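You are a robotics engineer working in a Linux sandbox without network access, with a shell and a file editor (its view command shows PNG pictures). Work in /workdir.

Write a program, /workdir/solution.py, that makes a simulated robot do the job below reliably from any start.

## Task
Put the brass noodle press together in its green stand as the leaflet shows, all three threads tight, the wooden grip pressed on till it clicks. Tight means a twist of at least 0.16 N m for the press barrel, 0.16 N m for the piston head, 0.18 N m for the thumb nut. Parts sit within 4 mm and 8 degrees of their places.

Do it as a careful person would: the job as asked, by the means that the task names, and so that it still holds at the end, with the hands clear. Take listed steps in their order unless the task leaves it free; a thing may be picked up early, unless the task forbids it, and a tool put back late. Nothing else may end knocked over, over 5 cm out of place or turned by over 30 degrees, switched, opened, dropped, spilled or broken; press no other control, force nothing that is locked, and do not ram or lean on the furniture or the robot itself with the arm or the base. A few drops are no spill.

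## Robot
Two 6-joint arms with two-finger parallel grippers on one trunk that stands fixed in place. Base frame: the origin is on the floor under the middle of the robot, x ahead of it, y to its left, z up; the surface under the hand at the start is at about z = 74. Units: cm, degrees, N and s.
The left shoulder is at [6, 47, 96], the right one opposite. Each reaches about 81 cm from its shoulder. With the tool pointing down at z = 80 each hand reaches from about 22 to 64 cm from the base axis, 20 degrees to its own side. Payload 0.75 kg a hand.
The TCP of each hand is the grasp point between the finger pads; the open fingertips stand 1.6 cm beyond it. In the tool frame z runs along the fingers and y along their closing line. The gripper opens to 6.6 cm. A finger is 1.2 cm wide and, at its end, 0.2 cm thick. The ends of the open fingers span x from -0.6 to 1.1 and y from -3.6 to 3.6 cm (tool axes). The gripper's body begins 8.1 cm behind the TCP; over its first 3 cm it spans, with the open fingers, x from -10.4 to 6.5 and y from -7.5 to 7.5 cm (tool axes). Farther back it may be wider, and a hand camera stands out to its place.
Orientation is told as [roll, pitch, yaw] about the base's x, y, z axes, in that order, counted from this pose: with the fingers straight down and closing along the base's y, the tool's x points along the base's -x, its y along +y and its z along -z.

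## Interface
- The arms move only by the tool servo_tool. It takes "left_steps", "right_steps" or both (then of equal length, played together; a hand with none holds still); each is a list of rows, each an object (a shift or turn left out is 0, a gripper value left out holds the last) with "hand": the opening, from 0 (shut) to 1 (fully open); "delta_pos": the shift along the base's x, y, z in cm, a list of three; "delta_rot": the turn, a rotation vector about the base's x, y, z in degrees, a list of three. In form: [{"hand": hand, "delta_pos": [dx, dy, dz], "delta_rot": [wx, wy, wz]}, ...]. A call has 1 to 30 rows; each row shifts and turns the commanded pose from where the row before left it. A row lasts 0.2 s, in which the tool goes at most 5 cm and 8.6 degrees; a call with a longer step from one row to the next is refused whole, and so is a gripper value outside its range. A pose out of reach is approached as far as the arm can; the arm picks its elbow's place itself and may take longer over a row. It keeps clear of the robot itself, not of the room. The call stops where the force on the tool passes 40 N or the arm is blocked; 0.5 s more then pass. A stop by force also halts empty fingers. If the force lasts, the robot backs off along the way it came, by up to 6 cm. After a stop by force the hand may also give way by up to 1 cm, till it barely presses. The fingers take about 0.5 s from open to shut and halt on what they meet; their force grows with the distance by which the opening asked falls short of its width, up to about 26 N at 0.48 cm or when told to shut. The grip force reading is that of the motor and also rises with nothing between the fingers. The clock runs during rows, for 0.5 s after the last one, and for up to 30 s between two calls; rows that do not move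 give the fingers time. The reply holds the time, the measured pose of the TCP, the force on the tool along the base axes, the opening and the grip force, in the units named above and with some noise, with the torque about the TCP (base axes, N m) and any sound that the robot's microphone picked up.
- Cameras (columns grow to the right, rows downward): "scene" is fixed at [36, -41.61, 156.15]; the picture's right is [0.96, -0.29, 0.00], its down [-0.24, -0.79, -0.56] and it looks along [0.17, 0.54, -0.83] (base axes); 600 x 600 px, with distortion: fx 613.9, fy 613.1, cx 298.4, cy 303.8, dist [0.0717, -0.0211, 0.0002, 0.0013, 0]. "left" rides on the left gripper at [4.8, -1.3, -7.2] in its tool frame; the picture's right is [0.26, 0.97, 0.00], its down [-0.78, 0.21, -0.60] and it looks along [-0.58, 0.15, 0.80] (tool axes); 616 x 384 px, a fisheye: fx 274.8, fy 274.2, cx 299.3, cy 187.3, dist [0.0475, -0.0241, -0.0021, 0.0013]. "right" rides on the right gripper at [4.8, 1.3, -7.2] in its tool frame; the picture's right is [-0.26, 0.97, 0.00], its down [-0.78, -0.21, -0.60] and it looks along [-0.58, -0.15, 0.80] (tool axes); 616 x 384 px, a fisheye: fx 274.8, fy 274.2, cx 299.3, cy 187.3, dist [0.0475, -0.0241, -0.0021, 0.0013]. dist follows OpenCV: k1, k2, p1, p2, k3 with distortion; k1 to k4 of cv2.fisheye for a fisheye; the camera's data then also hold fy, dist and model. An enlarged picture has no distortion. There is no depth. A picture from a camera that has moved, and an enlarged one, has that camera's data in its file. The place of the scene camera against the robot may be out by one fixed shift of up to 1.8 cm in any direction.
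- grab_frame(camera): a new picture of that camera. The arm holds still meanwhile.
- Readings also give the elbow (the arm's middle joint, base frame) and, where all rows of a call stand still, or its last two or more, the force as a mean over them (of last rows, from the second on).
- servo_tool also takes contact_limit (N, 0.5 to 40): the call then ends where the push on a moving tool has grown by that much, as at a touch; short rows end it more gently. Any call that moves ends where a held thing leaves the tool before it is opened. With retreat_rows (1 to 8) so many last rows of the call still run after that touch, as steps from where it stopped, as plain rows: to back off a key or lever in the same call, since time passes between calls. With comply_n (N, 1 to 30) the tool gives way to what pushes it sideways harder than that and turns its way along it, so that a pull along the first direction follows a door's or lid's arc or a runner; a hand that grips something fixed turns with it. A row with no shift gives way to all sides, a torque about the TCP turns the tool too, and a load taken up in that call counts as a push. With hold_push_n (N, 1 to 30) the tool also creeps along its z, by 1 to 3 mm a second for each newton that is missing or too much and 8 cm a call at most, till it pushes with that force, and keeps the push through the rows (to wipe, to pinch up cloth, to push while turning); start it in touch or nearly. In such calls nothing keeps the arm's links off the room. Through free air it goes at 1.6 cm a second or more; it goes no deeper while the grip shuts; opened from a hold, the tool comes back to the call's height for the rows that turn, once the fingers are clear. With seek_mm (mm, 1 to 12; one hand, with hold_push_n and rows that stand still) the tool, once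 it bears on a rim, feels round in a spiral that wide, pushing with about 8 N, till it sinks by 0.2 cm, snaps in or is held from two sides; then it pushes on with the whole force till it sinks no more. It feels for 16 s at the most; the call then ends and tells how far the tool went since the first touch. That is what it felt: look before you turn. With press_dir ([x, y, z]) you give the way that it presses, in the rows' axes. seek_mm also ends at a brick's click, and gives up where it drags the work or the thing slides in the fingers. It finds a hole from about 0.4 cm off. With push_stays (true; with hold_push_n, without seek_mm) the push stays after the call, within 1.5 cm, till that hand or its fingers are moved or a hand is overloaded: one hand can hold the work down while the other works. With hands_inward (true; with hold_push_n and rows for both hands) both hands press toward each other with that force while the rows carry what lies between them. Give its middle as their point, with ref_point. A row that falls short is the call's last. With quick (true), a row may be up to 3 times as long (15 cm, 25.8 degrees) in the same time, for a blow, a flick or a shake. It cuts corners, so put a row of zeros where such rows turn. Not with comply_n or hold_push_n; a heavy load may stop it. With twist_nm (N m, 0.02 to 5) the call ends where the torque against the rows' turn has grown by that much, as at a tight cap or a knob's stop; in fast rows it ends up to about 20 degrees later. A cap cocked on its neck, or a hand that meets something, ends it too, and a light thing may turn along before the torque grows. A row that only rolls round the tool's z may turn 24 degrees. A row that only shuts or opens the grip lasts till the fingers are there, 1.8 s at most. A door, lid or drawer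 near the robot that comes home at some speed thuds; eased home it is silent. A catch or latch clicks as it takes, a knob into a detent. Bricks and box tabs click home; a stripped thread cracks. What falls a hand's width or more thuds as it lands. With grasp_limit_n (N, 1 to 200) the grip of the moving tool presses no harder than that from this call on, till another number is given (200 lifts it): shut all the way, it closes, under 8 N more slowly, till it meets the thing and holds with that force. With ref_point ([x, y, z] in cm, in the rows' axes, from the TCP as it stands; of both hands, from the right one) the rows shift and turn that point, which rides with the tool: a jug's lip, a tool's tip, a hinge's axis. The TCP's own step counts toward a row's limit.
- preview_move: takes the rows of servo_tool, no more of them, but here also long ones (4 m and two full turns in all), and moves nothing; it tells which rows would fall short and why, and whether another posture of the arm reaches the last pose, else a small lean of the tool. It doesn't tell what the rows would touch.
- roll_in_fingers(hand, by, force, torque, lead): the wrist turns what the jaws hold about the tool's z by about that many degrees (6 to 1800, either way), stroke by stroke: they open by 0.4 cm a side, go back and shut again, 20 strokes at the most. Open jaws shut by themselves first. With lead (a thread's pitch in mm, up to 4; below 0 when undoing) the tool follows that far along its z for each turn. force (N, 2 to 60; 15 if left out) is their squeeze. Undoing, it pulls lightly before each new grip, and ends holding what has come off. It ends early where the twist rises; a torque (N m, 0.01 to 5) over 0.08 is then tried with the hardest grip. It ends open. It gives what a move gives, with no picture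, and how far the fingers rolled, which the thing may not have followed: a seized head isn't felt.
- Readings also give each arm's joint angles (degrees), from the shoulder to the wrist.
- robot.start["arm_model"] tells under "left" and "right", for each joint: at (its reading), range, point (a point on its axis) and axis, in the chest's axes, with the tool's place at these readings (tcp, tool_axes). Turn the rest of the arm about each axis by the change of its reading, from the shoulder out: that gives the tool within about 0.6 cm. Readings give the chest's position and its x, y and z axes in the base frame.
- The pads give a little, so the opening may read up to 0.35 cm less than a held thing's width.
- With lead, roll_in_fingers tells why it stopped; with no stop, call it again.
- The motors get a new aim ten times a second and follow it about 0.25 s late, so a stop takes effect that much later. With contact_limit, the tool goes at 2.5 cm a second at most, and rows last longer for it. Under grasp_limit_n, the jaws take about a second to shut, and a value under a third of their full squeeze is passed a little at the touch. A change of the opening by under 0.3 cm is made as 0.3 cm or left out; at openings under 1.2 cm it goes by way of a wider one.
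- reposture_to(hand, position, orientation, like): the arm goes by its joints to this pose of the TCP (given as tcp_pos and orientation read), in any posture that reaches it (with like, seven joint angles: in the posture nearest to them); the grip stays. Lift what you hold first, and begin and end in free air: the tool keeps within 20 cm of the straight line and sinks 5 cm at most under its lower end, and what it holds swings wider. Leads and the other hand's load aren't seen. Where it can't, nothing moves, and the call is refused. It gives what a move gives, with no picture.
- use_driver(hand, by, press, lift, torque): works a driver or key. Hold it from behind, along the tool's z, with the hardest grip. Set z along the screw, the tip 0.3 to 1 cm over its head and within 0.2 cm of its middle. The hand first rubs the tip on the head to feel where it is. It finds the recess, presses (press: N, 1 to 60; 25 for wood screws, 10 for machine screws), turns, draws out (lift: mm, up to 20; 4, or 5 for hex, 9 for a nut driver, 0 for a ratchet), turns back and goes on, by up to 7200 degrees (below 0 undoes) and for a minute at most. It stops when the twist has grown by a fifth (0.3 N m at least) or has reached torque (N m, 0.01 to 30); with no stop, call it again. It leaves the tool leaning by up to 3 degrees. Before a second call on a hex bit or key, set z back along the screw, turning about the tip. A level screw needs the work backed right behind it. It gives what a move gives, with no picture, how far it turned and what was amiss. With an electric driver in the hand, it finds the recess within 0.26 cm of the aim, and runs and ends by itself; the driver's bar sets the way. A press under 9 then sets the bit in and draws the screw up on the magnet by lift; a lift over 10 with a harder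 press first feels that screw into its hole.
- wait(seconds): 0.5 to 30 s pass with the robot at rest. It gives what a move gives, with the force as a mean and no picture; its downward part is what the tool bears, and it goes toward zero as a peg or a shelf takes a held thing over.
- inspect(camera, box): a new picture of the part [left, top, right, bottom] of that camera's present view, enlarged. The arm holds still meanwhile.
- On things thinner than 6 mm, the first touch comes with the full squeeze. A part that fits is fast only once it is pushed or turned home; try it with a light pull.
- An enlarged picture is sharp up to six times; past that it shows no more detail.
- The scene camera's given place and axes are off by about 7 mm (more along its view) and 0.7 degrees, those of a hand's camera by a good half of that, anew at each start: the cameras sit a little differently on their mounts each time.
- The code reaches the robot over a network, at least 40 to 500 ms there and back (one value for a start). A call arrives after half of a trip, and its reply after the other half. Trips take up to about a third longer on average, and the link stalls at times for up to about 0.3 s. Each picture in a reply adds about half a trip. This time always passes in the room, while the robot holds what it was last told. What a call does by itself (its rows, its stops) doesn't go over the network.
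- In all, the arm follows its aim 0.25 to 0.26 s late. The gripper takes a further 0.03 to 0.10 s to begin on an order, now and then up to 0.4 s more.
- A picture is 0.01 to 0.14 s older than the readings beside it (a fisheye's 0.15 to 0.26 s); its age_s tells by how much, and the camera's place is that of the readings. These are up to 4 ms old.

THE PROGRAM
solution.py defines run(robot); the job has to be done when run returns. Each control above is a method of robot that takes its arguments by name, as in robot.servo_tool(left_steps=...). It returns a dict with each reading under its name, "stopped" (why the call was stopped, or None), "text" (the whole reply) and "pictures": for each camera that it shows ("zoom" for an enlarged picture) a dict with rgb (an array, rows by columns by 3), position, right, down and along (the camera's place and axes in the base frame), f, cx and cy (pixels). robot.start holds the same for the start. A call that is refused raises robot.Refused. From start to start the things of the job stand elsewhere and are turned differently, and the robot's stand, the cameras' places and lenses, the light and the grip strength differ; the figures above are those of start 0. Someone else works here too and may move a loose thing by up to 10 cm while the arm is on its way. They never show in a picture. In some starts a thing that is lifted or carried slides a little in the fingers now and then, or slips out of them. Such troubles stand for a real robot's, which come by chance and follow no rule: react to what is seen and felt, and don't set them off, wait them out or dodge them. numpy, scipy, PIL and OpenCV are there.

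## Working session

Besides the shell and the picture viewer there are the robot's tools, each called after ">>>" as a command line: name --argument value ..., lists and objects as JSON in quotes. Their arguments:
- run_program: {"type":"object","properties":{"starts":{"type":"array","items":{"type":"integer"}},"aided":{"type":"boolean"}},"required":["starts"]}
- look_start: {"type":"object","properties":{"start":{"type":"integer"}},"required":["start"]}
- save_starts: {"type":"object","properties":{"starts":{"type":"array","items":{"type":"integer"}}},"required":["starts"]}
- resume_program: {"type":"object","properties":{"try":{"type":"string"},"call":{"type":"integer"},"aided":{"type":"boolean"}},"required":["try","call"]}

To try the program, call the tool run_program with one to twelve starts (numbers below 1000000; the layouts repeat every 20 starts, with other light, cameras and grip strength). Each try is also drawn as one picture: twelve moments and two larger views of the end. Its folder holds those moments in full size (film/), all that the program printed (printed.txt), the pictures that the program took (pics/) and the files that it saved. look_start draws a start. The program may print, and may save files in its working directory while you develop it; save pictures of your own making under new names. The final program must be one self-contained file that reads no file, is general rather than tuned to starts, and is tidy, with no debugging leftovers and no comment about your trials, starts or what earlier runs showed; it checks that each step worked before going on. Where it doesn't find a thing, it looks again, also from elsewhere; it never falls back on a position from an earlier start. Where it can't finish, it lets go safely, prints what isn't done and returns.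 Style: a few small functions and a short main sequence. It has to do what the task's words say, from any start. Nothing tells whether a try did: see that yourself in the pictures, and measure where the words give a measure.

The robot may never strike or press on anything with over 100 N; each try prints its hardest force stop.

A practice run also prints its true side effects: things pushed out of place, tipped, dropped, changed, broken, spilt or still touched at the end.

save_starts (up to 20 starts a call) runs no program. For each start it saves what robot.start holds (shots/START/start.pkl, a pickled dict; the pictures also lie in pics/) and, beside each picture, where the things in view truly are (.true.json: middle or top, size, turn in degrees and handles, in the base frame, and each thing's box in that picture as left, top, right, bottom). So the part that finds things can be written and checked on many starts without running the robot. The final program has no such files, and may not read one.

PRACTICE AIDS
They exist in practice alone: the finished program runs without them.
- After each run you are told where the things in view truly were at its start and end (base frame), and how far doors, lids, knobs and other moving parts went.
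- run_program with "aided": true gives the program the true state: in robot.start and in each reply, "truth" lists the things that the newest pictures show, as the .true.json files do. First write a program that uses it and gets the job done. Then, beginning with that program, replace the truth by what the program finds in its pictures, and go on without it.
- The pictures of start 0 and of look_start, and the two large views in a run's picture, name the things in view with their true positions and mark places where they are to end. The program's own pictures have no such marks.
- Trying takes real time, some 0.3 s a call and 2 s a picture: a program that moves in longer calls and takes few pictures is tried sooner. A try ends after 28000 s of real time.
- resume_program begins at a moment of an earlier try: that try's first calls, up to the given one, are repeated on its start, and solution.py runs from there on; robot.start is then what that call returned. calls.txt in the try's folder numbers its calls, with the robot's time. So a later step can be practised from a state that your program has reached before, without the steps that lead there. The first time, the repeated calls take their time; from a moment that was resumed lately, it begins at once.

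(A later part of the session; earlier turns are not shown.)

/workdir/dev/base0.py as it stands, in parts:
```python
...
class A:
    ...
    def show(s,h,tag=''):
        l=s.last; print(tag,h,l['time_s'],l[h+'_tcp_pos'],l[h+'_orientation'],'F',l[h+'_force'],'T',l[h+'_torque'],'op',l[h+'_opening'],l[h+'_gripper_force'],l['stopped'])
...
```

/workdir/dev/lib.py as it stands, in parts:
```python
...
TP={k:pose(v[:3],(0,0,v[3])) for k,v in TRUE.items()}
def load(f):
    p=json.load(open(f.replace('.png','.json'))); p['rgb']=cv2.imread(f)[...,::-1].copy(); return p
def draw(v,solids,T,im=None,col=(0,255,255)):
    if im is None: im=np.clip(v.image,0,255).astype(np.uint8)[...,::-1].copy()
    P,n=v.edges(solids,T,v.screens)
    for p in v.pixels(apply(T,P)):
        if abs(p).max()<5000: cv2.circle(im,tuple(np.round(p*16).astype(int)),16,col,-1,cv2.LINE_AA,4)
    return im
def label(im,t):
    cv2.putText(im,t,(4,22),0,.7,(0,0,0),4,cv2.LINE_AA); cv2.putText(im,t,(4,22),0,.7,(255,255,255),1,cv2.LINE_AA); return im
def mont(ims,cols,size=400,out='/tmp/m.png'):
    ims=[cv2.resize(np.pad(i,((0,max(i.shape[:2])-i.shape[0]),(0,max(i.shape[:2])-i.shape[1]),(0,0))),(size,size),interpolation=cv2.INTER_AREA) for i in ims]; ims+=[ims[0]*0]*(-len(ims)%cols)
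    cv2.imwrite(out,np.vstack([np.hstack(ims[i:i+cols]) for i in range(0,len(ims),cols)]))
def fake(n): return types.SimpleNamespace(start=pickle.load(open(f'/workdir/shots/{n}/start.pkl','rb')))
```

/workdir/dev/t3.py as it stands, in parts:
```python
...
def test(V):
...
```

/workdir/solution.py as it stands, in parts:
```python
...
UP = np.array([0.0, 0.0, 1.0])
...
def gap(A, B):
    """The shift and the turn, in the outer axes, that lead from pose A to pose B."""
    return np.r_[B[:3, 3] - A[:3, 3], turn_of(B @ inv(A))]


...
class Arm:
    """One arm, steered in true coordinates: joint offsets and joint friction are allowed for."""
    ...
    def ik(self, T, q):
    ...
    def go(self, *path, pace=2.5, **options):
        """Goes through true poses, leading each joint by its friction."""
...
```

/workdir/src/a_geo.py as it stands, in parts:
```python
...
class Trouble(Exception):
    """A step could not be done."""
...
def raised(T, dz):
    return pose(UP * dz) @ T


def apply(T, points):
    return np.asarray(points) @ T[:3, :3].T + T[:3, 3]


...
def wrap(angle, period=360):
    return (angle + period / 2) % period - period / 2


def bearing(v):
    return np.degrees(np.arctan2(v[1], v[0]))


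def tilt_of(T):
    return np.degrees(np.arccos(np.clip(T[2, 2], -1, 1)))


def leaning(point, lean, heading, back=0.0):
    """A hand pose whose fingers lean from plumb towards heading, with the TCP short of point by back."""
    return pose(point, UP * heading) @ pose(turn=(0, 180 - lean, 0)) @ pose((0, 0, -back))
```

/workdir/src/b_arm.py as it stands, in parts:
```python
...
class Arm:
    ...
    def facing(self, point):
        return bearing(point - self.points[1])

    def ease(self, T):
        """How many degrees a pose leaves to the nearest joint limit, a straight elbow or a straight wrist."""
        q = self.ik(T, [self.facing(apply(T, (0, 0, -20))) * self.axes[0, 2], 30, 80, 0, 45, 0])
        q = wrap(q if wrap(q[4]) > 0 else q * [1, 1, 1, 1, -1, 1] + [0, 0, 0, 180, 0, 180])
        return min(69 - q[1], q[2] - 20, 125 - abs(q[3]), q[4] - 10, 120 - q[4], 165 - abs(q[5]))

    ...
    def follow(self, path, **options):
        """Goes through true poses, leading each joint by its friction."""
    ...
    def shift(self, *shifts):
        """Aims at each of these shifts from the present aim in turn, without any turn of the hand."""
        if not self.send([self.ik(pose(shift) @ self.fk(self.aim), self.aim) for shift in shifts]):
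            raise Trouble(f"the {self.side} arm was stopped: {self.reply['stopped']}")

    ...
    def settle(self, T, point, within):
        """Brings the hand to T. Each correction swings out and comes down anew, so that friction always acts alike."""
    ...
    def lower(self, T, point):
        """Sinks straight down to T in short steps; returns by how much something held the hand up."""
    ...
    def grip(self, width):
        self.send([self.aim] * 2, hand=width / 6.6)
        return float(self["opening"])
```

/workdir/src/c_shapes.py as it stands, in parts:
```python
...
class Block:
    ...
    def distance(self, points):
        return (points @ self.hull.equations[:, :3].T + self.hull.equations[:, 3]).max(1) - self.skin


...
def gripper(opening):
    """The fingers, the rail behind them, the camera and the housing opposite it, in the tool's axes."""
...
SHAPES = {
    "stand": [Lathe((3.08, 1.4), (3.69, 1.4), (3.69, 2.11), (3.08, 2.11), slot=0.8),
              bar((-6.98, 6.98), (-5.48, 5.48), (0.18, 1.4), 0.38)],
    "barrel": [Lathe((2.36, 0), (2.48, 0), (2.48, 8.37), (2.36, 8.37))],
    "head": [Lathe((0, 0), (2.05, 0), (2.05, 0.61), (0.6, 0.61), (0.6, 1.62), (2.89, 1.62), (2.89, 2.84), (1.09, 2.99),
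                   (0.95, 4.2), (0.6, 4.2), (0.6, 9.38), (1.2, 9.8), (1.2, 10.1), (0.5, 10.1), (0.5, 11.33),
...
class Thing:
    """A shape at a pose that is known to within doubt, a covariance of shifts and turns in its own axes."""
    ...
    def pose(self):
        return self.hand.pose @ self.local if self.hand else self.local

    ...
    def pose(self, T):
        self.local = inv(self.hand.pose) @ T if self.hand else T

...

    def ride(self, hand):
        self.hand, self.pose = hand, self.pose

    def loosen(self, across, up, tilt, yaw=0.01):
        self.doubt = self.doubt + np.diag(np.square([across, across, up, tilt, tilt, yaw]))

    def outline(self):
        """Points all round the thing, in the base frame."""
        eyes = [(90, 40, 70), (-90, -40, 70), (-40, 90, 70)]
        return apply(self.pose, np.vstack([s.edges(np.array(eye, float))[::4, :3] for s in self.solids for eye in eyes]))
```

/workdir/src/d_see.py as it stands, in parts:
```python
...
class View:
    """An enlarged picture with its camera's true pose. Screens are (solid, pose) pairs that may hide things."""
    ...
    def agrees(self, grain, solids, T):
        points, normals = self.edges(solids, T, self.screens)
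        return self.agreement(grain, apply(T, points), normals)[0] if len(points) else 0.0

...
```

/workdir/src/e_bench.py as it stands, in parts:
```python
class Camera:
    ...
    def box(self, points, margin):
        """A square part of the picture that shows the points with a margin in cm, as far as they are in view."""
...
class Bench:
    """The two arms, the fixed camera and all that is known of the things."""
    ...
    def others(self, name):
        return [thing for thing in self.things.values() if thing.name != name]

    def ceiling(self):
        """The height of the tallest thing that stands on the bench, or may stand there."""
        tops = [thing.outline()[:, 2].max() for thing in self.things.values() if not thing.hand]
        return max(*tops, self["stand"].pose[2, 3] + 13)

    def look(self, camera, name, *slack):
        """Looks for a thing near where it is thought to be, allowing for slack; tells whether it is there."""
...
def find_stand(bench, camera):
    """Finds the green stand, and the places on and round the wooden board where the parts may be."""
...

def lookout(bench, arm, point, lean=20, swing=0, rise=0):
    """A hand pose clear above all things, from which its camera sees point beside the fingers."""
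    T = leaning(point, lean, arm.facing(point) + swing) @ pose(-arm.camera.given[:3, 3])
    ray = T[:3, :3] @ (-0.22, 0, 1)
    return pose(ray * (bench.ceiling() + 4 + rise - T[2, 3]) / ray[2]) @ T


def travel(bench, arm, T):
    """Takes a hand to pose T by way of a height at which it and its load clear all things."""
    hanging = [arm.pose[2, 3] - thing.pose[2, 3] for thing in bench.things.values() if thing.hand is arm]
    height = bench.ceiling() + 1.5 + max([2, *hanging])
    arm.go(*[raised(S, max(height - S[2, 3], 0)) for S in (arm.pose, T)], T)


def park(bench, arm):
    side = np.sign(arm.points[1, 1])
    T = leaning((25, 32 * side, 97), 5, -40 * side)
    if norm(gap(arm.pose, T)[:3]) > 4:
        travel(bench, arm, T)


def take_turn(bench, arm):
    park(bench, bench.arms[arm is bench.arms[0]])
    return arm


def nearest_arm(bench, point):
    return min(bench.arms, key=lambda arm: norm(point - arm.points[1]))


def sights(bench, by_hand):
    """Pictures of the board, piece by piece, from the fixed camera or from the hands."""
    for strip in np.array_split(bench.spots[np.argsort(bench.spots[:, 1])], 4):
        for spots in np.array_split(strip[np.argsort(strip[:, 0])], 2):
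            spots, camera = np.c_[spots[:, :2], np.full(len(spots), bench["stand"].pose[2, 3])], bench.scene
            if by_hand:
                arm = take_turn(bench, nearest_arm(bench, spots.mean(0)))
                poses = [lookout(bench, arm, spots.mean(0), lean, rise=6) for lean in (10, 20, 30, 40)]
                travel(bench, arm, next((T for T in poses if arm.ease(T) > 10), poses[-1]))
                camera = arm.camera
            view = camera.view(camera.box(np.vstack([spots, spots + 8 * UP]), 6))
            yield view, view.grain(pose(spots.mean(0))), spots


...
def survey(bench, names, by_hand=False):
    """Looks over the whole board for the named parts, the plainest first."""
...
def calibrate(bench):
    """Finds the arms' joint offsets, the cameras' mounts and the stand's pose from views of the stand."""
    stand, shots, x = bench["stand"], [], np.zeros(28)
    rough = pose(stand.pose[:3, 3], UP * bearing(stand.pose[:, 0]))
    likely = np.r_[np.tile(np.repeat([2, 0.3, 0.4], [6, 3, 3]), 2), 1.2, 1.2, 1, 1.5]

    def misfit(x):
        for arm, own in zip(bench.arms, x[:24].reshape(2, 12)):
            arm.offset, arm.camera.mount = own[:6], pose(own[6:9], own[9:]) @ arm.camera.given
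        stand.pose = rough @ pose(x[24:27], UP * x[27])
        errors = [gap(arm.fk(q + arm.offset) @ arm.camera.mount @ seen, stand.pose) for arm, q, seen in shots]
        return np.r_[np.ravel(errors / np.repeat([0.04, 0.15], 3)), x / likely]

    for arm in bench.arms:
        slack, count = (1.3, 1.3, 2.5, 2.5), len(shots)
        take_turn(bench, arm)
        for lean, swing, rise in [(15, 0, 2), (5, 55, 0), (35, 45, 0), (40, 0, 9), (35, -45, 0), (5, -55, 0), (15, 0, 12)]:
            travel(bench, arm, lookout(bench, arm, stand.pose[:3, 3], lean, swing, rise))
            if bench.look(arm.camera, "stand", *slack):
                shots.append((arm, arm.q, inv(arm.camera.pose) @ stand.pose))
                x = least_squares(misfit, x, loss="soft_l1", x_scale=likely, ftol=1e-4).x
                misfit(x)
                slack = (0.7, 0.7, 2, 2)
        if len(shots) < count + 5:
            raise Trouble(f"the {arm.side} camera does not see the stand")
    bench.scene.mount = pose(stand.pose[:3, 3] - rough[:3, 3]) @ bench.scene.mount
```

```bash
cd /workdir && sed -i '$d' dev/t3.py && cat >> dev/t3.py <<'E'
test([(20, 0, 0), (22, 55, 0), (42, 50, 0), (40, 0, 10), (42, -50, 0), (22, -55, 0), (18, 0, 12)])
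test([(20, 0, 0), (24, 55, 0), (42, 50, 0), (25, 0, 14), (42, -50, 0), (24, -55, 0)])
E
python3 dev/t3.py
```

```text
left [0.93 0.1  0.15 0.04 0.11 0.42 0.05 0.05 0.08 0.08 0.07 0.39 0.76 0.17 0.13 0.93]
     [0.04 0.04 0.03 0.07 0.07 0.06]
     [0.05 0.04 0.03 0.08 0.1  0.1 ]
     [0.09 0.05 0.02 0.09 0.15 0.09]
     [0.05 0.06 0.03 0.09 0.09 0.1 ]
(20, 0, 0) [47.4  -2.16 91.9 ] ease 27 40 dist 26.2 low 90.2
(22, 55, 0) [54.2 -3.3 91.9] ease 10 28 dist 26.6 low 90.2
(42, 50, 0) [ 55.11 -13.95  91.9 ] ease 24 40 dist 32.9 low 90.3
(40, 0, 10) [ 32.27 -19.27 101.9 ] ease 22 25 dist 48.3 low 100.3
(42, -50, 0) [32.73  3.16 91.9 ] ease 30 35 dist 32.9 low 90.3
(22, -55, 0) [43.17  3.58 91.9 ] ease 5 21 dist 26.6 low 90.2
(18, 0, 12) [ 43.23  -6.88 103.9 ] ease 38 50 dist 39.9 low 102.2
right [0.93 0.1  0.14 0.03 0.11 0.42 0.05 0.04 0.09 0.08 0.07 0.39 0.76 0.17 0.14 0.93]
     [0.04 0.04 0.03 0.07 0.07 0.06]
     [0.05 0.04 0.03 0.07 0.1  0.1 ]
     [0.1  0.06 0.03 0.09 0.15 0.09]
     [0.07 0.07 0.03 0.1  0.09 0.1 ]
left [0.93 0.13 0.17 0.04 0.11 0.43 0.06 0.05 0.11 0.1  0.07 0.39 0.76 0.2  0.16 0.93]
     [0.05 0.04 0.03 0.08 0.08 0.06]
     [0.05 0.05 0.03 0.08 0.11 0.1 ]
     [0.1  0.05 0.02 0.1  0.15 0.09]
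     [0.06 0.07 0.03 0.1  0.09 0.1 ]
(20, 0, 0) [47.4  -2.16 91.9 ] ease 27 40 dist 26.2 low 90.2
(24, 55, 0) [54.39 -4.08 91.9 ] ease 10 29 dist 26.9 low 90.2
(42, 50, 0) [ 55.11 -13.95  91.9 ] ease 24 40 dist 32.9 low 90.3
(25, 0, 14) [ 39.   -11.66 105.9 ] ease 53 51 dist 44.7 low 104.2
(42, -50, 0) [32.73  3.16 91.9 ] ease 30 35 dist 32.9 low 90.3
(24, -55, 0) [42.38  3.67 91.9 ] ease -3 23 dist 26.9 low 90.2
right [0.93 0.12 0.14 0.04 0.11 0.43 0.06 0.05 0.11 0.1  0.07 0.39 0.76 0.2  0.16 0.93]
     [0.05 0.04 0.03 0.08 0.08 0.06]
     [0.05 0.04 0.03 0.07 0.11 0.1 ]
     [0.12 0.06 0.03 0.1  0.15 0.09]
     [0.08 0.08 0.03 0.1  0.1  0.1 ]
```

```bash
cd /workdir && python3 - <<'E'
s=open('src/e_bench.py').read()
s=s.replace("[(15, 0, 2), (5, 55, 0), (35, 45, 0), (40, 0, 9), (35, -45, 0), (5, -55, 0), (15, 0, 12)]","[(20, 0, 0), (25, 45, 0), (42, 50, 0), (40, 0, 10), (42, -50, 0), (25, -45, 0), (18, 0, 12)]")
s=s.replace('''                arm = take_turn(bench, nearest_arm(bench, spots.mean(0)))
                poses = [lookout(bench, arm, spots.mean(0), lean, rise=6) for lean in (10, 20, 30, 40)]
                travel(bench, arm, next((T for T in poses if arm.ease(T) > 10), poses[-1]))
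                camera = arm.camera
''','''                camera = overlook(bench, spots.mean(0), 6).camera
''')
s=s.replace('''def nearest_arm(bench, point):
    return min(bench.arms, key=lambda arm: norm(point - arm.points[1]))
''','''def overlook(bench, point, rise=0):
    """Brings the nearer hand to where it looks down on point as steeply as it can; returns that arm."""
    arm = take_turn(bench, min(bench.arms, key=lambda arm: norm(point - arm.points[1])))
    poses = [lookout(bench, arm, point, lean, 0, rise) for lean in (10, 20, 30, 40)]
    travel(bench, arm, next((T for T in poses if arm.ease(T) > 10), poses[-1]))
    return arm
''').replace("def lookout(bench, arm, point, lean=20, swing=0, rise=0):","def lookout(bench, arm, point, lean, swing, rise):")
open('src/e_bench.py','w').write(s)
E
cat > src/f_job.py <<'E'


# ---------------------------------------------------------------- putting parts in place

@dataclass
class Part:
    base: str           # what it goes on
    seat: tuple         # where its foot rests once it is set down, in the axes of that thing
    lean: float         # how far the fingers lean from plumb
    height: float       # how far over its foot they hold it
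    back: float         # how far the TCP stays short of its axis
    width: float        # how wide it is there
    drop: float = 0.0   # how far over its seat the fingers have to let it go
    period: int = 5     # it fits again after a turn by so many degrees
    pitch: float = 0.0  # of its thread

    @property
    def opening(self):
        return min(self.width + 2.2, 6.6)


PARTS = {
    "ring": Part("stand", (0, 0, 1.4), 25, 1.4, 1.3, 5.76, drop=0.15, period=180),
    "disc": Part("ring", (0, 0, 0.3), 25, 0.2, 1.4, 4.8, drop=1.6),
    "barrel": Part("ring", (0, 0, 1.1), 25, 7.6, 1.0, 4.96, pitch=0.2),
    "head": Part("barrel", (0, 0, 6.5), 43, 2.25, 0.4, 5.78, pitch=0.2),
    "crank": Part("head", (0, 0, 10.1), 43, 1.2, 0.9, 2.26, period=360),
    "washer": Part("head", (0, 0, 11.6), 43, 0.25, 1.0, 2.16, drop=0.7),
    "nut": Part("head", (0, 0, 12.5), 43, 1.1, 0.9, 2.55, pitch=0.1),
    "grip": Part("crank", (5.2, 0, 0.8), 43, 2.4, 0.6, 2.1),
}


def seat(bench, name, turn=0):
    """The pose of a part that is set down in its place."""
    part = PARTS[name]
    return pose(apply(bench[part.base].pose, part.seat), UP * (bearing(bench["stand"].pose[:, 0]) + turn))


def room(hand, T, points):
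    """The least distance between the blocks of a hand at pose T and the given points."""
    points = apply(inv(T), points[norm(points - T[:3, 3], axis=1) < 22])
    return min(block.distance(points).min(initial=9) for block in hand)


def strain(arm, T, part, points):
    """Grows as coming down to a grasp nears the arm's limits or the given points; over 1 it is unsafe."""
    hands = gripper(part.width), gripper(part.opening)
    clear = min(room(hand, raised(T, dz), points) for hand in hands for dz in (0, 2, 5, 9))
    return np.exp(-min(arm.ease(T), arm.ease(raised(T, 5))) / 8) + np.exp(-(clear + 0.3) / 0.5)


def plan(bench, name):
    """Chooses the arm and its poses: (arm, hand pose at the part, turn of the part in its seat)."""
    part, thing, options = PARTS[name], bench[name], []
    points = np.vstack([other.outline() for other in bench.others(name)])
    grasp = apply(thing.pose, UP * part.height)
    for arm in sorted(bench.arms, key=lambda arm: norm(grasp - arm.points[1])):
        place, costs = apply(seat(bench, name), UP * (part.height + part.drop)), {}
        for heading in range(-90, 91, 5):
            costs[heading] = strain(arm, leaning(place, part.lean, arm.facing(place) + heading, part.back), part, points)
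        for heading in arm.facing(grasp) + np.arange(-110, 111, 5):
            T = leaning(grasp, part.lean, heading, part.back)
            cost = strain(arm, T, part, np.vstack([points, thing.outline(1)]))
            aligned = heading + bearing(seat(bench, name)[:, 0]) - bearing(thing.pose[:, 0]) - arm.facing(place)
            options += [(cost + costs.get(5 * round(wrap(aligned + turn) / 5), 9), arm, T, turn)
                        for turn in range(0, 360, part.period)]
        cost, *best = min(options, key=lambda option: option[0])
        if cost < 1.5:
            return best
    raise Trouble(f"no hand can bring the {name} to its place")


def locate(bench, name):
    """Looks at a part from above; if it is not where it was last seen, the board is searched anew."""
    for by_hand in (None, False, True):
        if by_hand is not None:
            bench.things.pop(name, None)
            survey(bench, [name], by_hand)
        if name in bench.things:
            arm = overlook(bench, bench[name].pose[:3, 3])
            if bench.look(arm.camera, name, 0.6, 0.3, 0.2, 2):
                return arm
    raise Trouble(f"the {name} is not to be seen")


def find_block(bench, arm):
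    """Notes how the block under the washer lies, so that the fingers pass beside it."""
    washer, below = bench["washer"], raised(bench["washer"].pose, -0.8)
    view = arm.camera.view(arm.camera.box(washer.outline(), 2))
    view.screens.append((washer.solids[0], washer.pose))
    grain = view.grain(below)
    turns = [below @ pose(turn=UP * yaw) for yaw in range(0, 180, 3)]
    bench.things["block"] = Thing("block", max(turns, key=lambda T: view.agrees(grain, SHAPES["block"], T)), 1, 1, 1)


def pick(bench, name):
    """Takes a part in hand; returns the turn that it is to have in its seat."""
    arm, part = locate(bench, name), PARTS[name]
    if name == "washer":
        find_block(bench, arm)
    thing, (arm, T, turn) = bench[name], plan(bench, name)
    take_turn(bench, arm).grip(part.opening)
    travel(bench, arm, raised(T, 4))
    for hover in (2, 0):
        before = thing.pose[:3, 3]
        if not bench.look(arm.camera, name, 0.12, 0.08, 0.15, 0.5):
            raise Trouble(f"the {name} is no longer under the hand")
        T = pose(thing.pose[:3, 3] - before) @ T
        point = apply(T, (0, 0, part.back))
        arm.settle(raised(T, 2), point + 2 * UP, 0.12)
    if arm.lower(T, point) > 0.3 or abs(arm.grip(0) + 0.1 - part.width) > 0.4:
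        raise Trouble(f"the fingers missed the {name}")
    thing.ride(arm)
    return turn


def hand_over_seat(bench, name, turn, height):
    """The hand pose that has the held part plumb at a height over its seat, and the place of its foot then."""
    goal = raised(seat(bench, name, turn), height)
    return goal @ inv(bench[name].local), goal[:3, 3]


def set_down(bench, name, turn):
    """Lines the held part up over its seat by sight and lowers it; tells whether it went in."""
    part, thing, arm = PARTS[name], bench[name], bench[name].hand
    hover = max(bench[part.base].outline()[:, 2].max() - seat(bench, name)[2, 3], part.drop) + 0.9
    for slack in (1, 0.15):
        if not bench.look(arm.camera, name, 0.25 * slack, 0.25 * slack, 3 * slack, 2 * slack):
            raise Trouble(f"the {name} is not seen in the hand")
        bench.look(arm.camera, part.base, 0.15 * slack, 0.05, 0.2, 2 * slack)
        arm.settle(*hand_over_seat(bench, name, turn, hover), 0.1 if slack == 1 else 0.05)
    arm.lower(*hand_over_seat(bench, name, turn, part.drop))
    bench.look(arm.camera, name, 0.15, 0.2, 2, 1)
    return seated(bench, name, part.drop)


def seated(bench, name, height=0.0):
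    T, goal, period = bench[name].pose, raised(seat(bench, name), height), PARTS[name].period
    miss = gap(goal, T)
    return norm(miss[:2]) < 0.35 and miss[2] < 0.3 and tilt_of(T) < 5 and abs(wrap(miss[5], period)) < 5


def press_home(bench, name):
    """Presses the held part down, a little harder with each step, till it is heard to snap on."""
    arm, place = bench[name].hand, seat(bench, name)[:3, 3]
    for _ in range(25):
        miss = place - bench[name].pose[:3, 3]
        arm.shift([*(0.8 * miss[:2]), -0.4])
        if any(sound in arm.reply["text"] for sound in ("snap", "click")):
            return
    raise Trouble(f"the {name} does not click")


def place(bench, name, turn):
    part, thing, arm = PARTS[name], bench[name], bench[name].hand
    above = bench[part.base].outline()[:, 2].max() - seat(bench, name)[2, 3] + 3
    travel(bench, arm, hand_over_seat(bench, name, turn, above)[0])
    for _ in range(3):
        if set_down(bench, name, turn):
            break
        arm.go(raised(arm.pose, seat(bench, name)[2, 3] + above - thing.pose[2, 3]))
    else:
        raise Trouble(f"the {name} does not go into its place")
    if name == "grip":
        press_home(bench, name)
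        arm.go(raised(arm.pose, 0.05))
    arm.grip(min(part.width + 1.5, 6.6))
    thing.ride(None)
    thing.pose = raised(thing.pose, seat(bench, name)[2, 3] - thing.pose[2, 3])
    arm.go(raised(arm.pose, 2.5))
    if not (bench.look(arm.camera, name, 0.15, 0.15, 1, 2) and seated(bench, name)):
        raise Trouble(f"the {name} is not in its place")


def let_go(bench):
    """Leaves both hands empty and clear; a part that is still held goes back to where it was taken from."""
    for thing in bench.things.values():
        if arm := thing.hand:
            if arm.grip(0) > 1:
                T = thing.origin @ inv(thing.local)
                travel(bench, arm, raised(T, 2))
                arm.settle(raised(T, 1), thing.origin[:3, 3] + UP, 0.15)
                arm.lower(T, thing.origin[:3, 3])
            thing.ride(None)
    for arm in bench.arms:
        if arm["opening"] < 6.4:
            arm.grip(min(arm["opening"] + 1.5, 6.6))
        park(bench, arm)
        arm.grip(6.6)


def fit(bench, name):
    for _ in range(4):
        try:
            return place(bench, name, pick(bench, name))
        except Trouble as trouble:
            print(f"{trouble}; trying again")
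            let_go(bench)
    raise Trouble(f"the {name} could not be put in its place")


# ---------------------------------------------------------------- threads

TWIST = 0.24


def plan_strokes(bench, name):
    """The arm, the lean and the run of headings that give the longest safe stroke round a part."""
    part, options = PARTS[name], []
    points = np.vstack([other.outline() for other in bench.others(name)] + [bench[name].outline()])
    axis, hand = apply(bench[name].pose, UP * part.height), gripper(part.opening)
    points = points[(norm(points - axis, axis=1) > part.width / 2 + 1)]
    for arm, lean in product(bench.arms, range(30, 51, 4)):
        headings = []
        for heading in arm.facing(axis) + np.arange(55, -56, -5):
            T = leaning(axis, lean, heading, part.back)
            margin = min(arm.ease(raised(T, -0.6)), arm.ease(T), 20 * (room(hand, raised(T, -0.6), points) - 0.3))
            headings = headings + [(heading, margin)] if margin > 3 else []
            if headings:
                turns, margins = np.transpose(headings)
                options.append((turns[0] - turns[-1] + min(margins), arm, lean, turns))
    return max(options, key=lambda option: option[0])[1:]


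def swing_back(arm, path, point):
    """Swings the open hand back along a stroke, again and with a truer aim if it does not end at its start."""
    for _ in range(6):
        if not arm.follow(path[::-1]):
            break
        miss = arm.miss(path[0], point)
        arm.sag = arm.sag + 0.6 * (arm.ik(path[0], arm.q + arm.offset) - arm.offset - arm.q)
        if norm(miss[:2]) < 0.25 and abs(miss[2]) < 0.25:
            return
        path = path[:5]
        arm.follow(path[1:])
    raise Trouble("the hand does not come back to the start of its stroke")


def tighten(bench, name):
    """Screws a part down, stroke by stroke, till two strokes running meet the twist."""
    part, thing = PARTS[name], bench[name]
    arm, lean, headings = plan_strokes(bench, name)
    take_turn(bench, arm).grip(part.opening)
    travel(bench, arm, raised(leaning(apply(thing.pose, UP * part.height), lean, headings[0], part.back), 3))
    bench.look(arm.camera, name, 0.1, 0.08, 0.3)
    loose, axis = thing.pose[2, 3], apply(thing.pose, UP * part.height)

    def stroke(point, sink=0.0):
        return [leaning(point - UP * sink * k, lean, heading, part.back)
                for heading, k in zip(headings, np.linspace(0, 1, len(headings)))]

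    arm.go(*stroke(axis + 2 * UP))
    swing_back(arm, stroke(axis + 2 * UP), axis + 2 * UP)
    arm.lower(stroke(axis)[0], axis)
    turned, stops = 0, 0
    while stops < 2 and turned < 1.5 * 360 * 0.6 / part.pitch:
        point = axis - UP * min(turned / 360 * part.pitch, 0.6)
        if turned:
            swing_back(arm, stroke(point)[:int(last / 5) + 2], point)
        if abs(arm.grip(0) + 0.1 - part.width) > 0.4:
            raise Trouble(f"the fingers missed the {name}")
        before = arm.pose
        stops = 0 if arm.follow(stroke(point, 0.15)[1:], twist_nm=TWIST) else stops + 1
        last = -gap(before, arm.pose)[5]
        turned += last
        arm.grip(part.opening)
    arm.go(raised(arm.pose, 3))
    thing.pose = raised(thing.pose, -0.6)
    if not (stops and bench.look(arm.camera, name, 0.15, 0.3, 0.3) and loose - thing.pose[2, 3] > 0.45):
        raise Trouble(f"the {name} is not tight")


def run(robot):
    bench, left = Bench(robot), list(PARTS)
    try:
        for arm in bench.arms:
            side = np.sign(arm.points[1, 1])
            arm.go(leaning((25, 32 * side, 97), 5, -40 * side))
        if not any(find_stand(bench, camera) for camera in (bench.scene, *[arm.camera for arm in bench.arms])):
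            raise Trouble("the stand is not to be seen")
        calibrate(bench)
        survey(bench, PARTS)
        while left:
            fit(bench, left[0])
            if PARTS[left[0]].pitch:
                tighten(bench, left[0])
            left.pop(0)
        let_go(bench)
    except Trouble as trouble:
        print(f"{trouble}. Not done: {', '.join(left)}")
E
python3 - <<'E'
s=open('/workdir/src/c_shapes.py').read()
s=s.replace('''    def ride(self, hand):
        self.hand, self.pose = hand, self.pose
''','''    def ride(self, hand):
        self.origin = self.pose
        self.hand, self.pose = hand, self.origin
''')
s=s.replace('''    def outline(self):
        """Points all round the thing, in the base frame."""
        eyes = [(90, 40, 70), (-90, -40, 70), (-40, 90, 70)]
        return apply(self.pose, np.vstack([s.edges(np.array(eye, float))[::4, :3] for s in self.solids for eye in eyes]))
''','''    def outline(self, first=0):
        """Points all round the thing's solids from the given one on, in the base frame."""
        eyes = np.array([(90, 40, 70), (-90, -40, 70), (-40, 90, 70), (0.1, 0, 90)])
        edges = [solid.edges(eye)[::3] for solid in self.solids[first:] for eye in eyes]
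        return apply(self.pose, np.vstack([np.zeros((0, 6)), *edges])[:, :3])
''')
open('/workdir/src/c_shapes.py','w').write(s)
E
cat > dev/t4.py <<'E'
exec(open('/workdir/dev/lib.py').read())
b=Bench(fake(6))
for k in TP: b.things[k]=Thing(k,TP[k],1,1,1)
b.things['block']=Thing('block',pose((47.1,-24,74.9)),1,1,1)
def head(T): return bearing(T[:,2])
for v in [(20, 0, 0), (25, 45, 0), (42, 50, 0), (40, 0, 10), (42, -50, 0), (25, -45, 0), (18, 0, 12)]: print(v,[round(a.ease(lookout(b,a,TP['stand'][:3,3],*v))) for a in b.arms])
for n,p in PARTS.items():
    t=time.time(); arm,T,turn=plan(b,n); th=b[n]; Tp=seat(b,n,turn)@inv(th.pose)@T; Tp=raised(Tp,p.drop)
    pts=np.vstack([o.outline() for o in b.others(n)])
    print(n,arm.side,'pick %.0f ease %.0f room %.2f'%(head(T),arm.ease(T),room(gripper(p.width),T,np.vstack([pts,th.outline(1)]))),'place %.0f ease %.0f room %.2f'%(head(Tp),arm.ease(Tp),room(gripper(p.width),Tp,pts)),'%.1fs'%(time.time()-t),'ceil',b.ceiling())
    th.pose=seat(b,n)
    if p.pitch:
        t=time.time(); arm,lean,hs=plan_strokes(b,n); ax=apply(th.pose,UP*p.height)
        print('   ',arm.side,lean,hs[[0,-1]],np.round([arm.ease(leaning(ax,lean,h,p.back)) for h in hs[::2]]),'%.1fs'%(time.time()-t))
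        th.pose=raised(th.pose,-.6)
E
python3 dev/t4.py
```

```text
(20, 0, 0) [40, 27]
(25, 45, 0) [36, 9]
(42, 50, 0) [40, 24]
(40, 0, 10) [25, 22]
(42, -50, 0) [35, 30]
(25, -45, 0) [31, 22]
(18, 0, 12) [50, 38]
ring left pick -73 ease 22 room 2.03 place -83 ease 14 room 0.15 1.7s ceil 87.9
disc left pick 49 ease 34 room 4.44 place -46 ease 20 room 0.03 1.8s ceil 87.9
barrel left pick -23 ease 28 room 9.00 place -43 ease 25 room 5.14 2.3s ceil 87.9
    left 38 [ 11.37 -98.63] [18. 22. 26. 25. 18. 14. 14. 18. 25. 26. 22. 18.] 2.1s
head right pick 6 ease 14 room 2.75 place 61 ease 19 room 0.39 1.9s ceil 87.9
    right 46 [93.51  3.51] [ 8. 14. 18. 16. 11. 11. 16. 18. 14.  8.] 1.8s
crank right pick 89 ease 25 room 0.02 place 77 ease 21 room 0.13 2.6s ceil 95.60000000000002
washer right pick -6 ease 21 room 0.46 place 34 ease 27 room -0.02 1.4s ceil 96.50000000000001
nut right pick 70 ease 25 room 3.05 place 45 ease 28 room 0.52 1.5s ceil 96.50000000000001
    left 34 [ 11.37 -98.63] [17. 26. 31. 34. 36. 37. 37. 36. 34. 31. 26. 16.] 2.7s
grip right pick 52 ease 19 room 4.49 place 67 ease 32 room 0.56 1.4s ceil 96.50000000000001
```

```bash
cd /workdir && df -h /workdir | tail -1 && du -sh runs && cat > dev/wrap.py <<'E'


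# ======== development hooks
import pickle, time, builtins
np.set_printoptions(precision=2, suppress=True, linewidth=200)
NOTES = open("notes.txt", "w", buffering=1)
def note(*a): print(*a, file=NOTES)
class Log:
    def __init__(s, r): s.r = r; s.start = r.start; s.Refused = r.Refused; s.log = [('start', {}, {k: v for k, v in r.start.items() if k != 'pictures'})]; s.truth = {}; s.last = r.start
    def __getattr__(s, n):
        def f(**k):
            o = getattr(s.r, n)(**k); s.log.append((n, k, {a: b for a, b in o.items() if a != 'pictures'})); s.last = o
            if 'pictures' in o and 'zoom' in o['pictures']: s.pic = {a: b for a, b in o['pictures']['zoom'].items() if a != 'rgb'}
            if o.get('truth'): s.truth = {x['name'].split()[-1]: x for x in o['truth']}
            ex = [l for l in o['text'].split('\n') if l and not l.startswith(('left_', 'right_', 'time_s', 'chest', 'truth')) and 'f, cx and cy' not in l]
            if ex and n not in ('grab_frame', 'inspect'): note('   >>', len(s.log) - 1, n, ' | '.join(ex)[:300])
            return o
        return f
LOOKS = []; G = {}
HALF = dict(stand=1.05, ring=.75, disc=.1, barrel=4.2, head=6.45, crank=1.85, washer=.15, nut=.9, grip=2.25)
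def error(bench, name, T=None):
    t = G['robot'].truth.get(name); T = bench[name].pose if T is None else T
    if not t: return None
    S = pose((51.1, 4, 74.9), UP * -90) @ inv(bench['stand'].pose) @ T if G.get('cal') else T
    c = apply(S, UP * HALF[name]); e = c - t['centre']
    if tilt_of(S) < 2: e[2] = S[2, 3] - t['foot_top_z'][0]
    return np.r_[e, wrap(bearing(S[:, 0]) - t['yaw'], 180) if name in ('ring', 'crank', 'stand') else 0, tilt_of(S), t['tilt']]
_refine = refine
def refine(view, thing, T):
    out = _refine(view, thing, T); G['fit'] = (view.pose, view.screens, thing.pose, thing.doubt, T, out); return out
_look = Bench.look
def look(self, camera, name, *slack):
    before = self[name].pose; ok = _look(self, camera, name, *slack); r = G['robot']; T, doubt, match = G['fit'][-1]
    e = error(self, name, T)
    note(f"  look {len(r.log)-1} {camera.name} {name} {'held' if self[name].hand else ''} {ok} m={match:.2f} moved", gap(before, T), 'sd', np.sqrt(doubt.diagonal()[:3]), 'ERR', e)
    LOOKS.append(dict(call=len(r.log) - 1, cam=camera.name, name=name, held=bool(self[name].hand), ok=ok, pic=r.pic, view=G['fit'][0], prior=G['fit'][2], doubt=G['fit'][3], start=G['fit'][4], T=T, match=match,
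        others={t.name: t.pose for t in self.others(name)}, hand=camera.arm.pose if camera.arm else None, opening=float(camera.arm['opening']) if camera.arm else None, q=camera.arm.q if camera.arm else None,
        truth=r.truth.get(name), stand=self['stand'].pose, cal=G.get('cal'), err=e))
    return ok
Bench.look = look
def traced(f, after=None):
    def g(*a, **k):
        r = G['robot']; t0 = time.time(); n0 = len(r.log) - 1
        args = [x if isinstance(x, (str, int, float, bool)) else getattr(x, 'side', '') for x in a]
        note(f"{f.__name__} {args} call {n0} t={r.log[-1][2].get('time_s')}")
        try: out = f(*a, **k)
        except Trouble as e:
            note(f"{f.__name__} TROUBLE {e} call {len(r.log)-1}"); raise
        if after: after(out, *a)
        return out
    return g
def after_cal(out, bench):
    G['cal'] = True
    for a in bench.arms: note('  ', a.side, 'off', a.offset, 'mount', gap(a.camera.given, a.camera.mount))
    note('   stand', gap(pose((51.1, 4, 74.9), UP * -90), bench['stand'].pose))
def after_survey(out, bench, names, *a):
    S = pose((51.1, 4, 74.9), UP * -90) @ inv(bench['stand'].pose)
    for n in names: note('   found', n, (apply(S, bench[n].pose[:3, 3]), round(bearing((S @ bench[n].pose)[:, 0]))) if n in bench.things else None)
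def keep(tag):
    def f(out, bench, *a):
        state = dict(things={n: (t.local, t.doubt, t.hand and t.hand.side, getattr(t, 'origin', None)) for n, t in bench.things.items()}, spots=bench.spots, scene=bench.scene.mount,
            arms={a.side: (a.offset, a.sag, a.aim, a.q, a.camera.given, a.camera.mount, {k: v for k, v in a.reply.items() if k != 'pictures'}) for a in bench.arms})
        pickle.dump(state, open(f"state_{len(G['robot'].log)-1}_{tag}_{a[0] if a and isinstance(a[0], str) else ''}.pkl", 'wb'))
    return f
_calibrate = calibrate; calibrate = traced(calibrate, after_cal); survey = traced(survey, lambda *a: (after_survey(*a), keep('survey')(*a)))
fit = traced(fit, keep('fit')); tighten = traced(tighten, keep('tight')); pick = traced(pick); place = traced(place); set_down = traced(set_down, lambda o, *a: note('   seated', o)); let_go = traced(let_go)
plan = traced(plan, lambda o, *a: note('   plan', o[0].side, 'heading', round(bearing(o[1][:, 2])), 'turn', o[2]))
plan_strokes = traced(plan_strokes, lambda o, *a: note('   strokes', o[0].side, o[1], o[2][[0, -1]]))
def arm_traced(name, show):
    f = getattr(Arm, name)
    def g(self, *a, **k):
        n0 = len(G['robot'].log); out = f(self, *a, **k); note(f"    {name} {self.side} calls {n0}-{len(G['robot'].log)-1}", *show(self, out, *a, **k)); return out
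    setattr(Arm, name, g)
arm_traced('settle', lambda s, o, T, p, w: ('miss', s.miss(T, p), 'rot', gap(s.pose, T)[3:]))
arm_traced('lower', lambda s, o, T, p: ('miss', s.miss(T, p), 'F', s['force']))
arm_traced('grip', lambda s, o, w: (w, '->', o))
_follow = Arm.follow
def follow(self, path, **k):
    out = _follow(self, path, **k)
    if len(path) > 3 or k: note(f"    swing {len(G['robot'].log)-1} {out} to {bearing(self.pose[:, 2]):.0f}", gap(self.pose, path[-1])[:3], 'T', self['torque'], 'F', self['force'])
    return out
Arm.follow = follow
_run = run
def run(robot):
    robot = G['robot'] = Log(robot); t0 = time.time()
    try: (globals().get('experiment') or _run)(robot)
    finally:
        pickle.dump(robot.log, open('log.pkl', 'wb')); pickle.dump(LOOKS, open('looks.pkl', 'wb')); print('calls', len(robot.log), 'real', round(time.time() - t0))
def restore(robot, path):
    state = pickle.load(open(path, 'rb')); first = pickle.load(open(state_start(path), 'rb'))
    start = robot.start; robot.start = first; bench = Bench(robot); robot.start = start
    bench.spots, bench.scene.mount = state['spots'], state['scene']; G['cal'] = True
    for a in bench.arms: a.offset, a.sag, a.aim, a.q, a.camera.given, a.camera.mount, a.reply = state['arms'][a.side]
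    for n, (T, doubt, hand, origin) in state['things'].items():
        t = bench.things[n] = Thing(n, T, 1, 1, 1); t.doubt = doubt; t.origin = origin; t.hand = next((a for a in bench.arms if a.side == hand), None)
    return bench
def state_start(path): return '/workdir/shots/%d/start.pkl' % int(path.split('_start')[1].split('/')[0])
E
cat > dev/y1.py <<'E'
def experiment(robot):
    bench = Bench(robot)
    for arm in bench.arms:
        side = np.sign(arm.points[1, 1]); arm.go(leaning((25, 32 * side, 97), 5, -40 * side))
    t=time.time(); print(find_stand(bench, bench.scene), error(bench,'stand'), len(bench.spots),time.time()-t)
    calibrate(bench); print(time.time()-t)
    survey(bench, PARTS); print(time.time()-t)
E
cat > mk.sh <<'E'
#!/bin/sh
# mk.sh [extra files]: builds solution.py from src, with development hooks if any file is named
cd /workdir; cat src/*.py "$@" > solution.py; python3 -m py_compile solution.py
E
chmod +x mk.sh; ./mk.sh dev/wrap.py dev/y1.py
```

```text
/dev/vda        252G  2.1G   80G   3% /
334M	runs
```

>>> run_program --starts '[10]' --aided true

```text
start 10: the program ran to its end; ended at 69 s after 42 calls; force stops 0; side effects: none; picture: runs/029_start10/film.png
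truly, at the start (base frame, cm): lugged ring middle [48.1, 20.0, 75.6], turned -80.0 degrees; noodle disc middle [48.1, 31.0, 76.0], turned -90.0 degrees; press crank middle [47.1, -13.2, 76.7], turned -78.0 degrees; steel washer middle [47.1, -24.0, 75.8], turned -90.0 degrees; press barrel middle [61.1, 24.0, 79.1], turned -105.0 degrees; piston head middle [62.1, -13.0, 81.3], turned -90.0 degrees; thumb nut middle [55.1, -24.0, 75.8], turned -90.0 degrees; crank grip middle [63.1, -24.0, 77.1], turned -90.0 degrees; press stand middle [51.1, 4.0, 75.9], turned -90.0 degrees; press board middle [57.1, 4.0, 74.9], turned -90.0 degrees
truly, at the end (base frame, cm): lugged ring middle [48.1, 20.0, 75.6], turned -80.0 degrees; noodle disc middle [48.1, 31.0, 76.0], turned -90.0 degrees; press crank middle [47.1, -13.2, 76.7], turned -78.0 degrees; steel washer middle [47.1, -24.0, 75.8], turned -90.0 degrees; press barrel middle [61.1, 24.0, 79.1], turned -105.0 degrees; piston head middle [62.1, -13.0, 81.3], turned -90.0 degrees; thumb nut middle [55.1, -24.0, 75.8], turned -90.0 degrees; crank grip middle [63.1, -24.0, 77.1], turned -90.0 degrees; yellow napkin middle [52.6, 56.5, 75.6], its own corners [[56.7, 60.0, 74.1], [61.0, 49.7, 75.0], [53.3, 43.6, 74.1], [39.4, 67.2, 74.1]], 34% lying open; press stand middle [51.1, 4.0, 75.9], turned -90.0 degrees
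True [ 0.76  0.32  0.05 -0.32  0.38  0.  ] 78 3.7324042320251465
73.56293535232544
104.93829107284546
calls 43 real 109
```

```bash
cd /workdir && cat runs/029_start10/notes.txt | cut -c1-220
cat > dev/show.py <<'E'
exec(open('/workdir/dev/lib.py').read())
def view_of(run,L):
    p=dict(L['pic']); p['rgb']=cv2.imread(f"{run}/pics/{L['call']+offs(run):03d}_zoom.png")[...,::-1].copy()
    sc=[(f,L['hand']) for f in gripper(L['opening'])[:2]] if L['hand'] is not None else []
    return View(p,L['view'],sc+[(s,T) for n,T in L['others'].items() for s in SHAPES[n]])
_o={}
def offs(run):
    if run not in _o:
        L=pickle.load(open(run+'/looks.pkl','rb'))[0]; _o[run]=0
        for f in sorted(glob.glob(run+'/pics/*_zoom.json')):
            j=json.load(open(f))
            if j['position']==list(L['pic']['position']) and j['cx']==L['pic']['cx']: _o[run]=int(os.path.basename(f).split('_')[0])-L['call']; break
    return _o[run]
if __name__=='__main__':
    run=glob.glob('/workdir/runs/'+sys.argv[1]+'*')[0]; Ls=pickle.load(open(run+'/looks.pkl','rb')); a,b=int(sys.argv[2]),int(sys.argv[3]); ims=[]
    for L in Ls:
        if a<=L['call']<=b:
            v=view_of(run,L); ims.append(label(draw(v,SHAPES[L['name']],L['T']),f"{L['call']} {L['name']} {L['match']:.2f}"))
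    cols=int(sys.argv[4]) if len(sys.argv)>4 else 4
    mont(ims,cols,int(sys.argv[5]) if len(sys.argv)>5 else 400)
E
python3 dev/show.py 029 0 100 5 330
```

```text
   >> 1 servo_tool left joints allow a turn about the tool's z of: [170.0, -170.0]
   >> 2 servo_tool right joints allow a turn about the tool's z of: [180.0, -170.0]
calibrate [''] call 4 t=None
   >> 5 servo_tool left joints allow a turn about the tool's z of: [170.0, -170.0]
  look 6 left stand  True m=0.58 moved [-0.41  0.04  0.15  3.41 -3.07 -2.25] sd [0.01 0.01 0.02] ERR [ 0.29  0.29  0.24 -2.46  4.94  0.  ]
   >> 7 servo_tool left joints allow a turn about the tool's z of: [240.0, -100.0]
  look 8 left stand  True m=0.65 moved [-0.18 -0.14  0.03  0.17 -0.04  0.08] sd [0.   0.01 0.01] ERR [-0.09 -0.54  0.28  0.64  0.17  0.  ]
   >> 9 servo_tool left joints allow a turn about the tool's z of: [270.0, -70.0]
  look 10 left stand  True m=0.67 moved [-0.19  0.06 -0.06 -0.11  0.16 -0.03] sd [0.01 0.02 0.01] ERR [-0.2  -0.44  0.36  0.78  0.19  0.  ]
   >> 11 servo_tool left joints allow a turn about the tool's z of: [160.0, -180.0]
  look 12 left stand  True m=0.66 moved [-0.05  0.22 -0.32 -0.14  0.2   0.13] sd [0.03 0.03 0.03] ERR [-0.13 -0.05 -0.22  0.67  0.25  0.  ]
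   >> 13 servo_tool left joints allow a turn about the tool's z of: [80.0, -260.0]
  look 14 left stand  True m=0.68 moved [-0.07  0.17  0.04  0.05  0.17  0.  ] sd [0.02 0.   0.01] ERR [ 0.2  -0.19 -0.19  0.22  0.18  0.  ]
   >> 15 servo_tool left joints allow a turn about the tool's z of: [100.0, -240.0]
  look 16 left stand  True m=0.63 moved [ 0.03  0.06  0.    0.01  0.01 -0.07] sd [0.01 0.   0.01] ERR [ 0.31 -0.24 -0.25  0.07  0.02  0.  ]
   >> 17 servo_tool left joints allow a turn about the tool's z of: [170.0, -170.0]
  look 18 left stand  True m=0.63 moved [ 0.02  0.02  0.1   0.04 -0.02 -0.08] sd [0.01 0.01 0.03] ERR [ 0.3  -0.29 -0.11  0.08  0.04  0.  ]
   >> 19 servo_tool left joints allow a turn about the tool's z of: [170.0, -170.0]
   >> 20 servo_tool right joints allow a turn about the tool's z of: [170.0, -170.0]
  look 21 right stand  True m=0.64 moved [-1.03  0.14  0.19 -0.01  2.53 -3.45] sd [0.01 0.01 0.02] ERR [-0.69 -0.15  0.06 -3.31  2.53  0.  ]
   >> 22 servo_tool right joints allow a turn about the tool's z of: [220.0, -120.0]
  look 23 right stand  True m=0.66 moved [-0.03 -0.34  0.08  0.89 -0.33  0.12] sd [0.01 0.   0.01] ERR [ 0.44 -0.45 -0.08  0.48  0.95  0.  ]
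   >> 24 servo_tool right joints allow a turn about the tool's z of: [260.0, -80.0]
  look 25 right stand  True m=0.66 moved [-0.04 -0.17 -0.06 -0.08  0.04 -0.12] sd [0.02 0.   0.01] ERR [ 0.26 -0.44 -0.18 -0.03  0.09  0.  ]
   >> 26 servo_tool right joints allow a turn about the tool's z of: [180.0, -170.0]
  look 27 right stand  True m=0.68 moved [ 0.03  0.17 -0.16  0.03 -0.24  0.08] sd [0.04 0.03 0.03] ERR [ 0.3  -0.13 -0.31  0.14  0.24  0.  ]
   >> 28 servo_tool right joints allow a turn about the tool's z of: [70.0, -270.0]
  look 29 right stand  True m=0.68 moved [ 0.04  0.02  0.02 -0.23 -0.14  0.13] sd [0.   0.02 0.01] ERR [ 0.4  -0.17 -0.06  0.26  0.27  0.  ]
   >> 30 servo_tool right joints allow a turn about the tool's z of: [110.0, -230.0]
  look 31 right stand  True m=0.67 moved [ 0.01 -0.04 -0.02  0.1  -0.01  0.05] sd [0.   0.01 0.02] ERR [ 0.4  -0.19 -0.05  0.2   0.1   0.  ]
   >> 32 servo_tool right joints allow a turn about the tool's z of: [170.0, -170.0]
  look 33 right stand  True m=0.58 moved [-0.08 -0.02  0.18 -0.55  0.03 -0.19] sd [0.02 0.01 0.03] ERR [ 0.29 -0.18  0.15 -0.08  0.55  0.  ]
   left off [-1.92 -0.18  0.07  5.09 -0.08 -0.8 ] mount [0.05 0.34 0.72 0.5  0.08 0.03]
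   right off [ 0.27 -0.13  0.44 -1.15 -1.65 -2.89] mount [ 0.04 -0.62  0.15 -0.05 -0.04 -0.07]
   stand [ 0.37 -0.16 -0.    0.    0.    0.1 ]
survey ['', ''] call 33 t=None
   >> 34 servo_tool right joints allow a turn about the tool's z of: [170.0, -170.0]
   found ring (array([48.34, 19.72, 74.58]), 99)
   found disc (array([48.37, 30.92, 75.86]), 0)
   found barrel (array([61.31, 23.75, 74.94]), 0)
   found head (array([ 62.03, -13.35,  74.71]), 0)
   found crank (array([ 46.96, -13.02,  74.91]), -78)
   found washer (array([ 47.  , -24.81,  74.98]), 0)
   found nut (array([ 54.87, -24.01,  74.83]), 0)
   found grip (array([ 63.16, -25.15,  74.18]), 0)[ WARN:0@0.356] global loadsave.cpp:275 findDecoder imread_('/workdir/runs/029_start10/pics/012_zoom.png'): can't open/read file: check file path/integrity
Traceback (most recent call last):
  File "/workdir/dev/show.py", line 18, in <module>
    v=view_of(run,L); ims.append(label(draw(v,SHAPES[L['name']],L['T']),f"{L['call']} {L['name']} {L['match']:.2f}"))
  File "/workdir/dev/show.py", line 3, in view_of
    p=dict(L['pic']); p['rgb']=cv2.imread(f"{run}/pics/{L['call']+offs(run):03d}_zoom.png")[...,::-1].copy()
                               ~~~~~~~~~~~~~~~~~~~~~~~~~~~~~~~~~~~~~~~~~~~~~~~~~~~~~~~~~~~~^^^^^^^^^^
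TypeError: 'NoneType' object is not subscriptable
```

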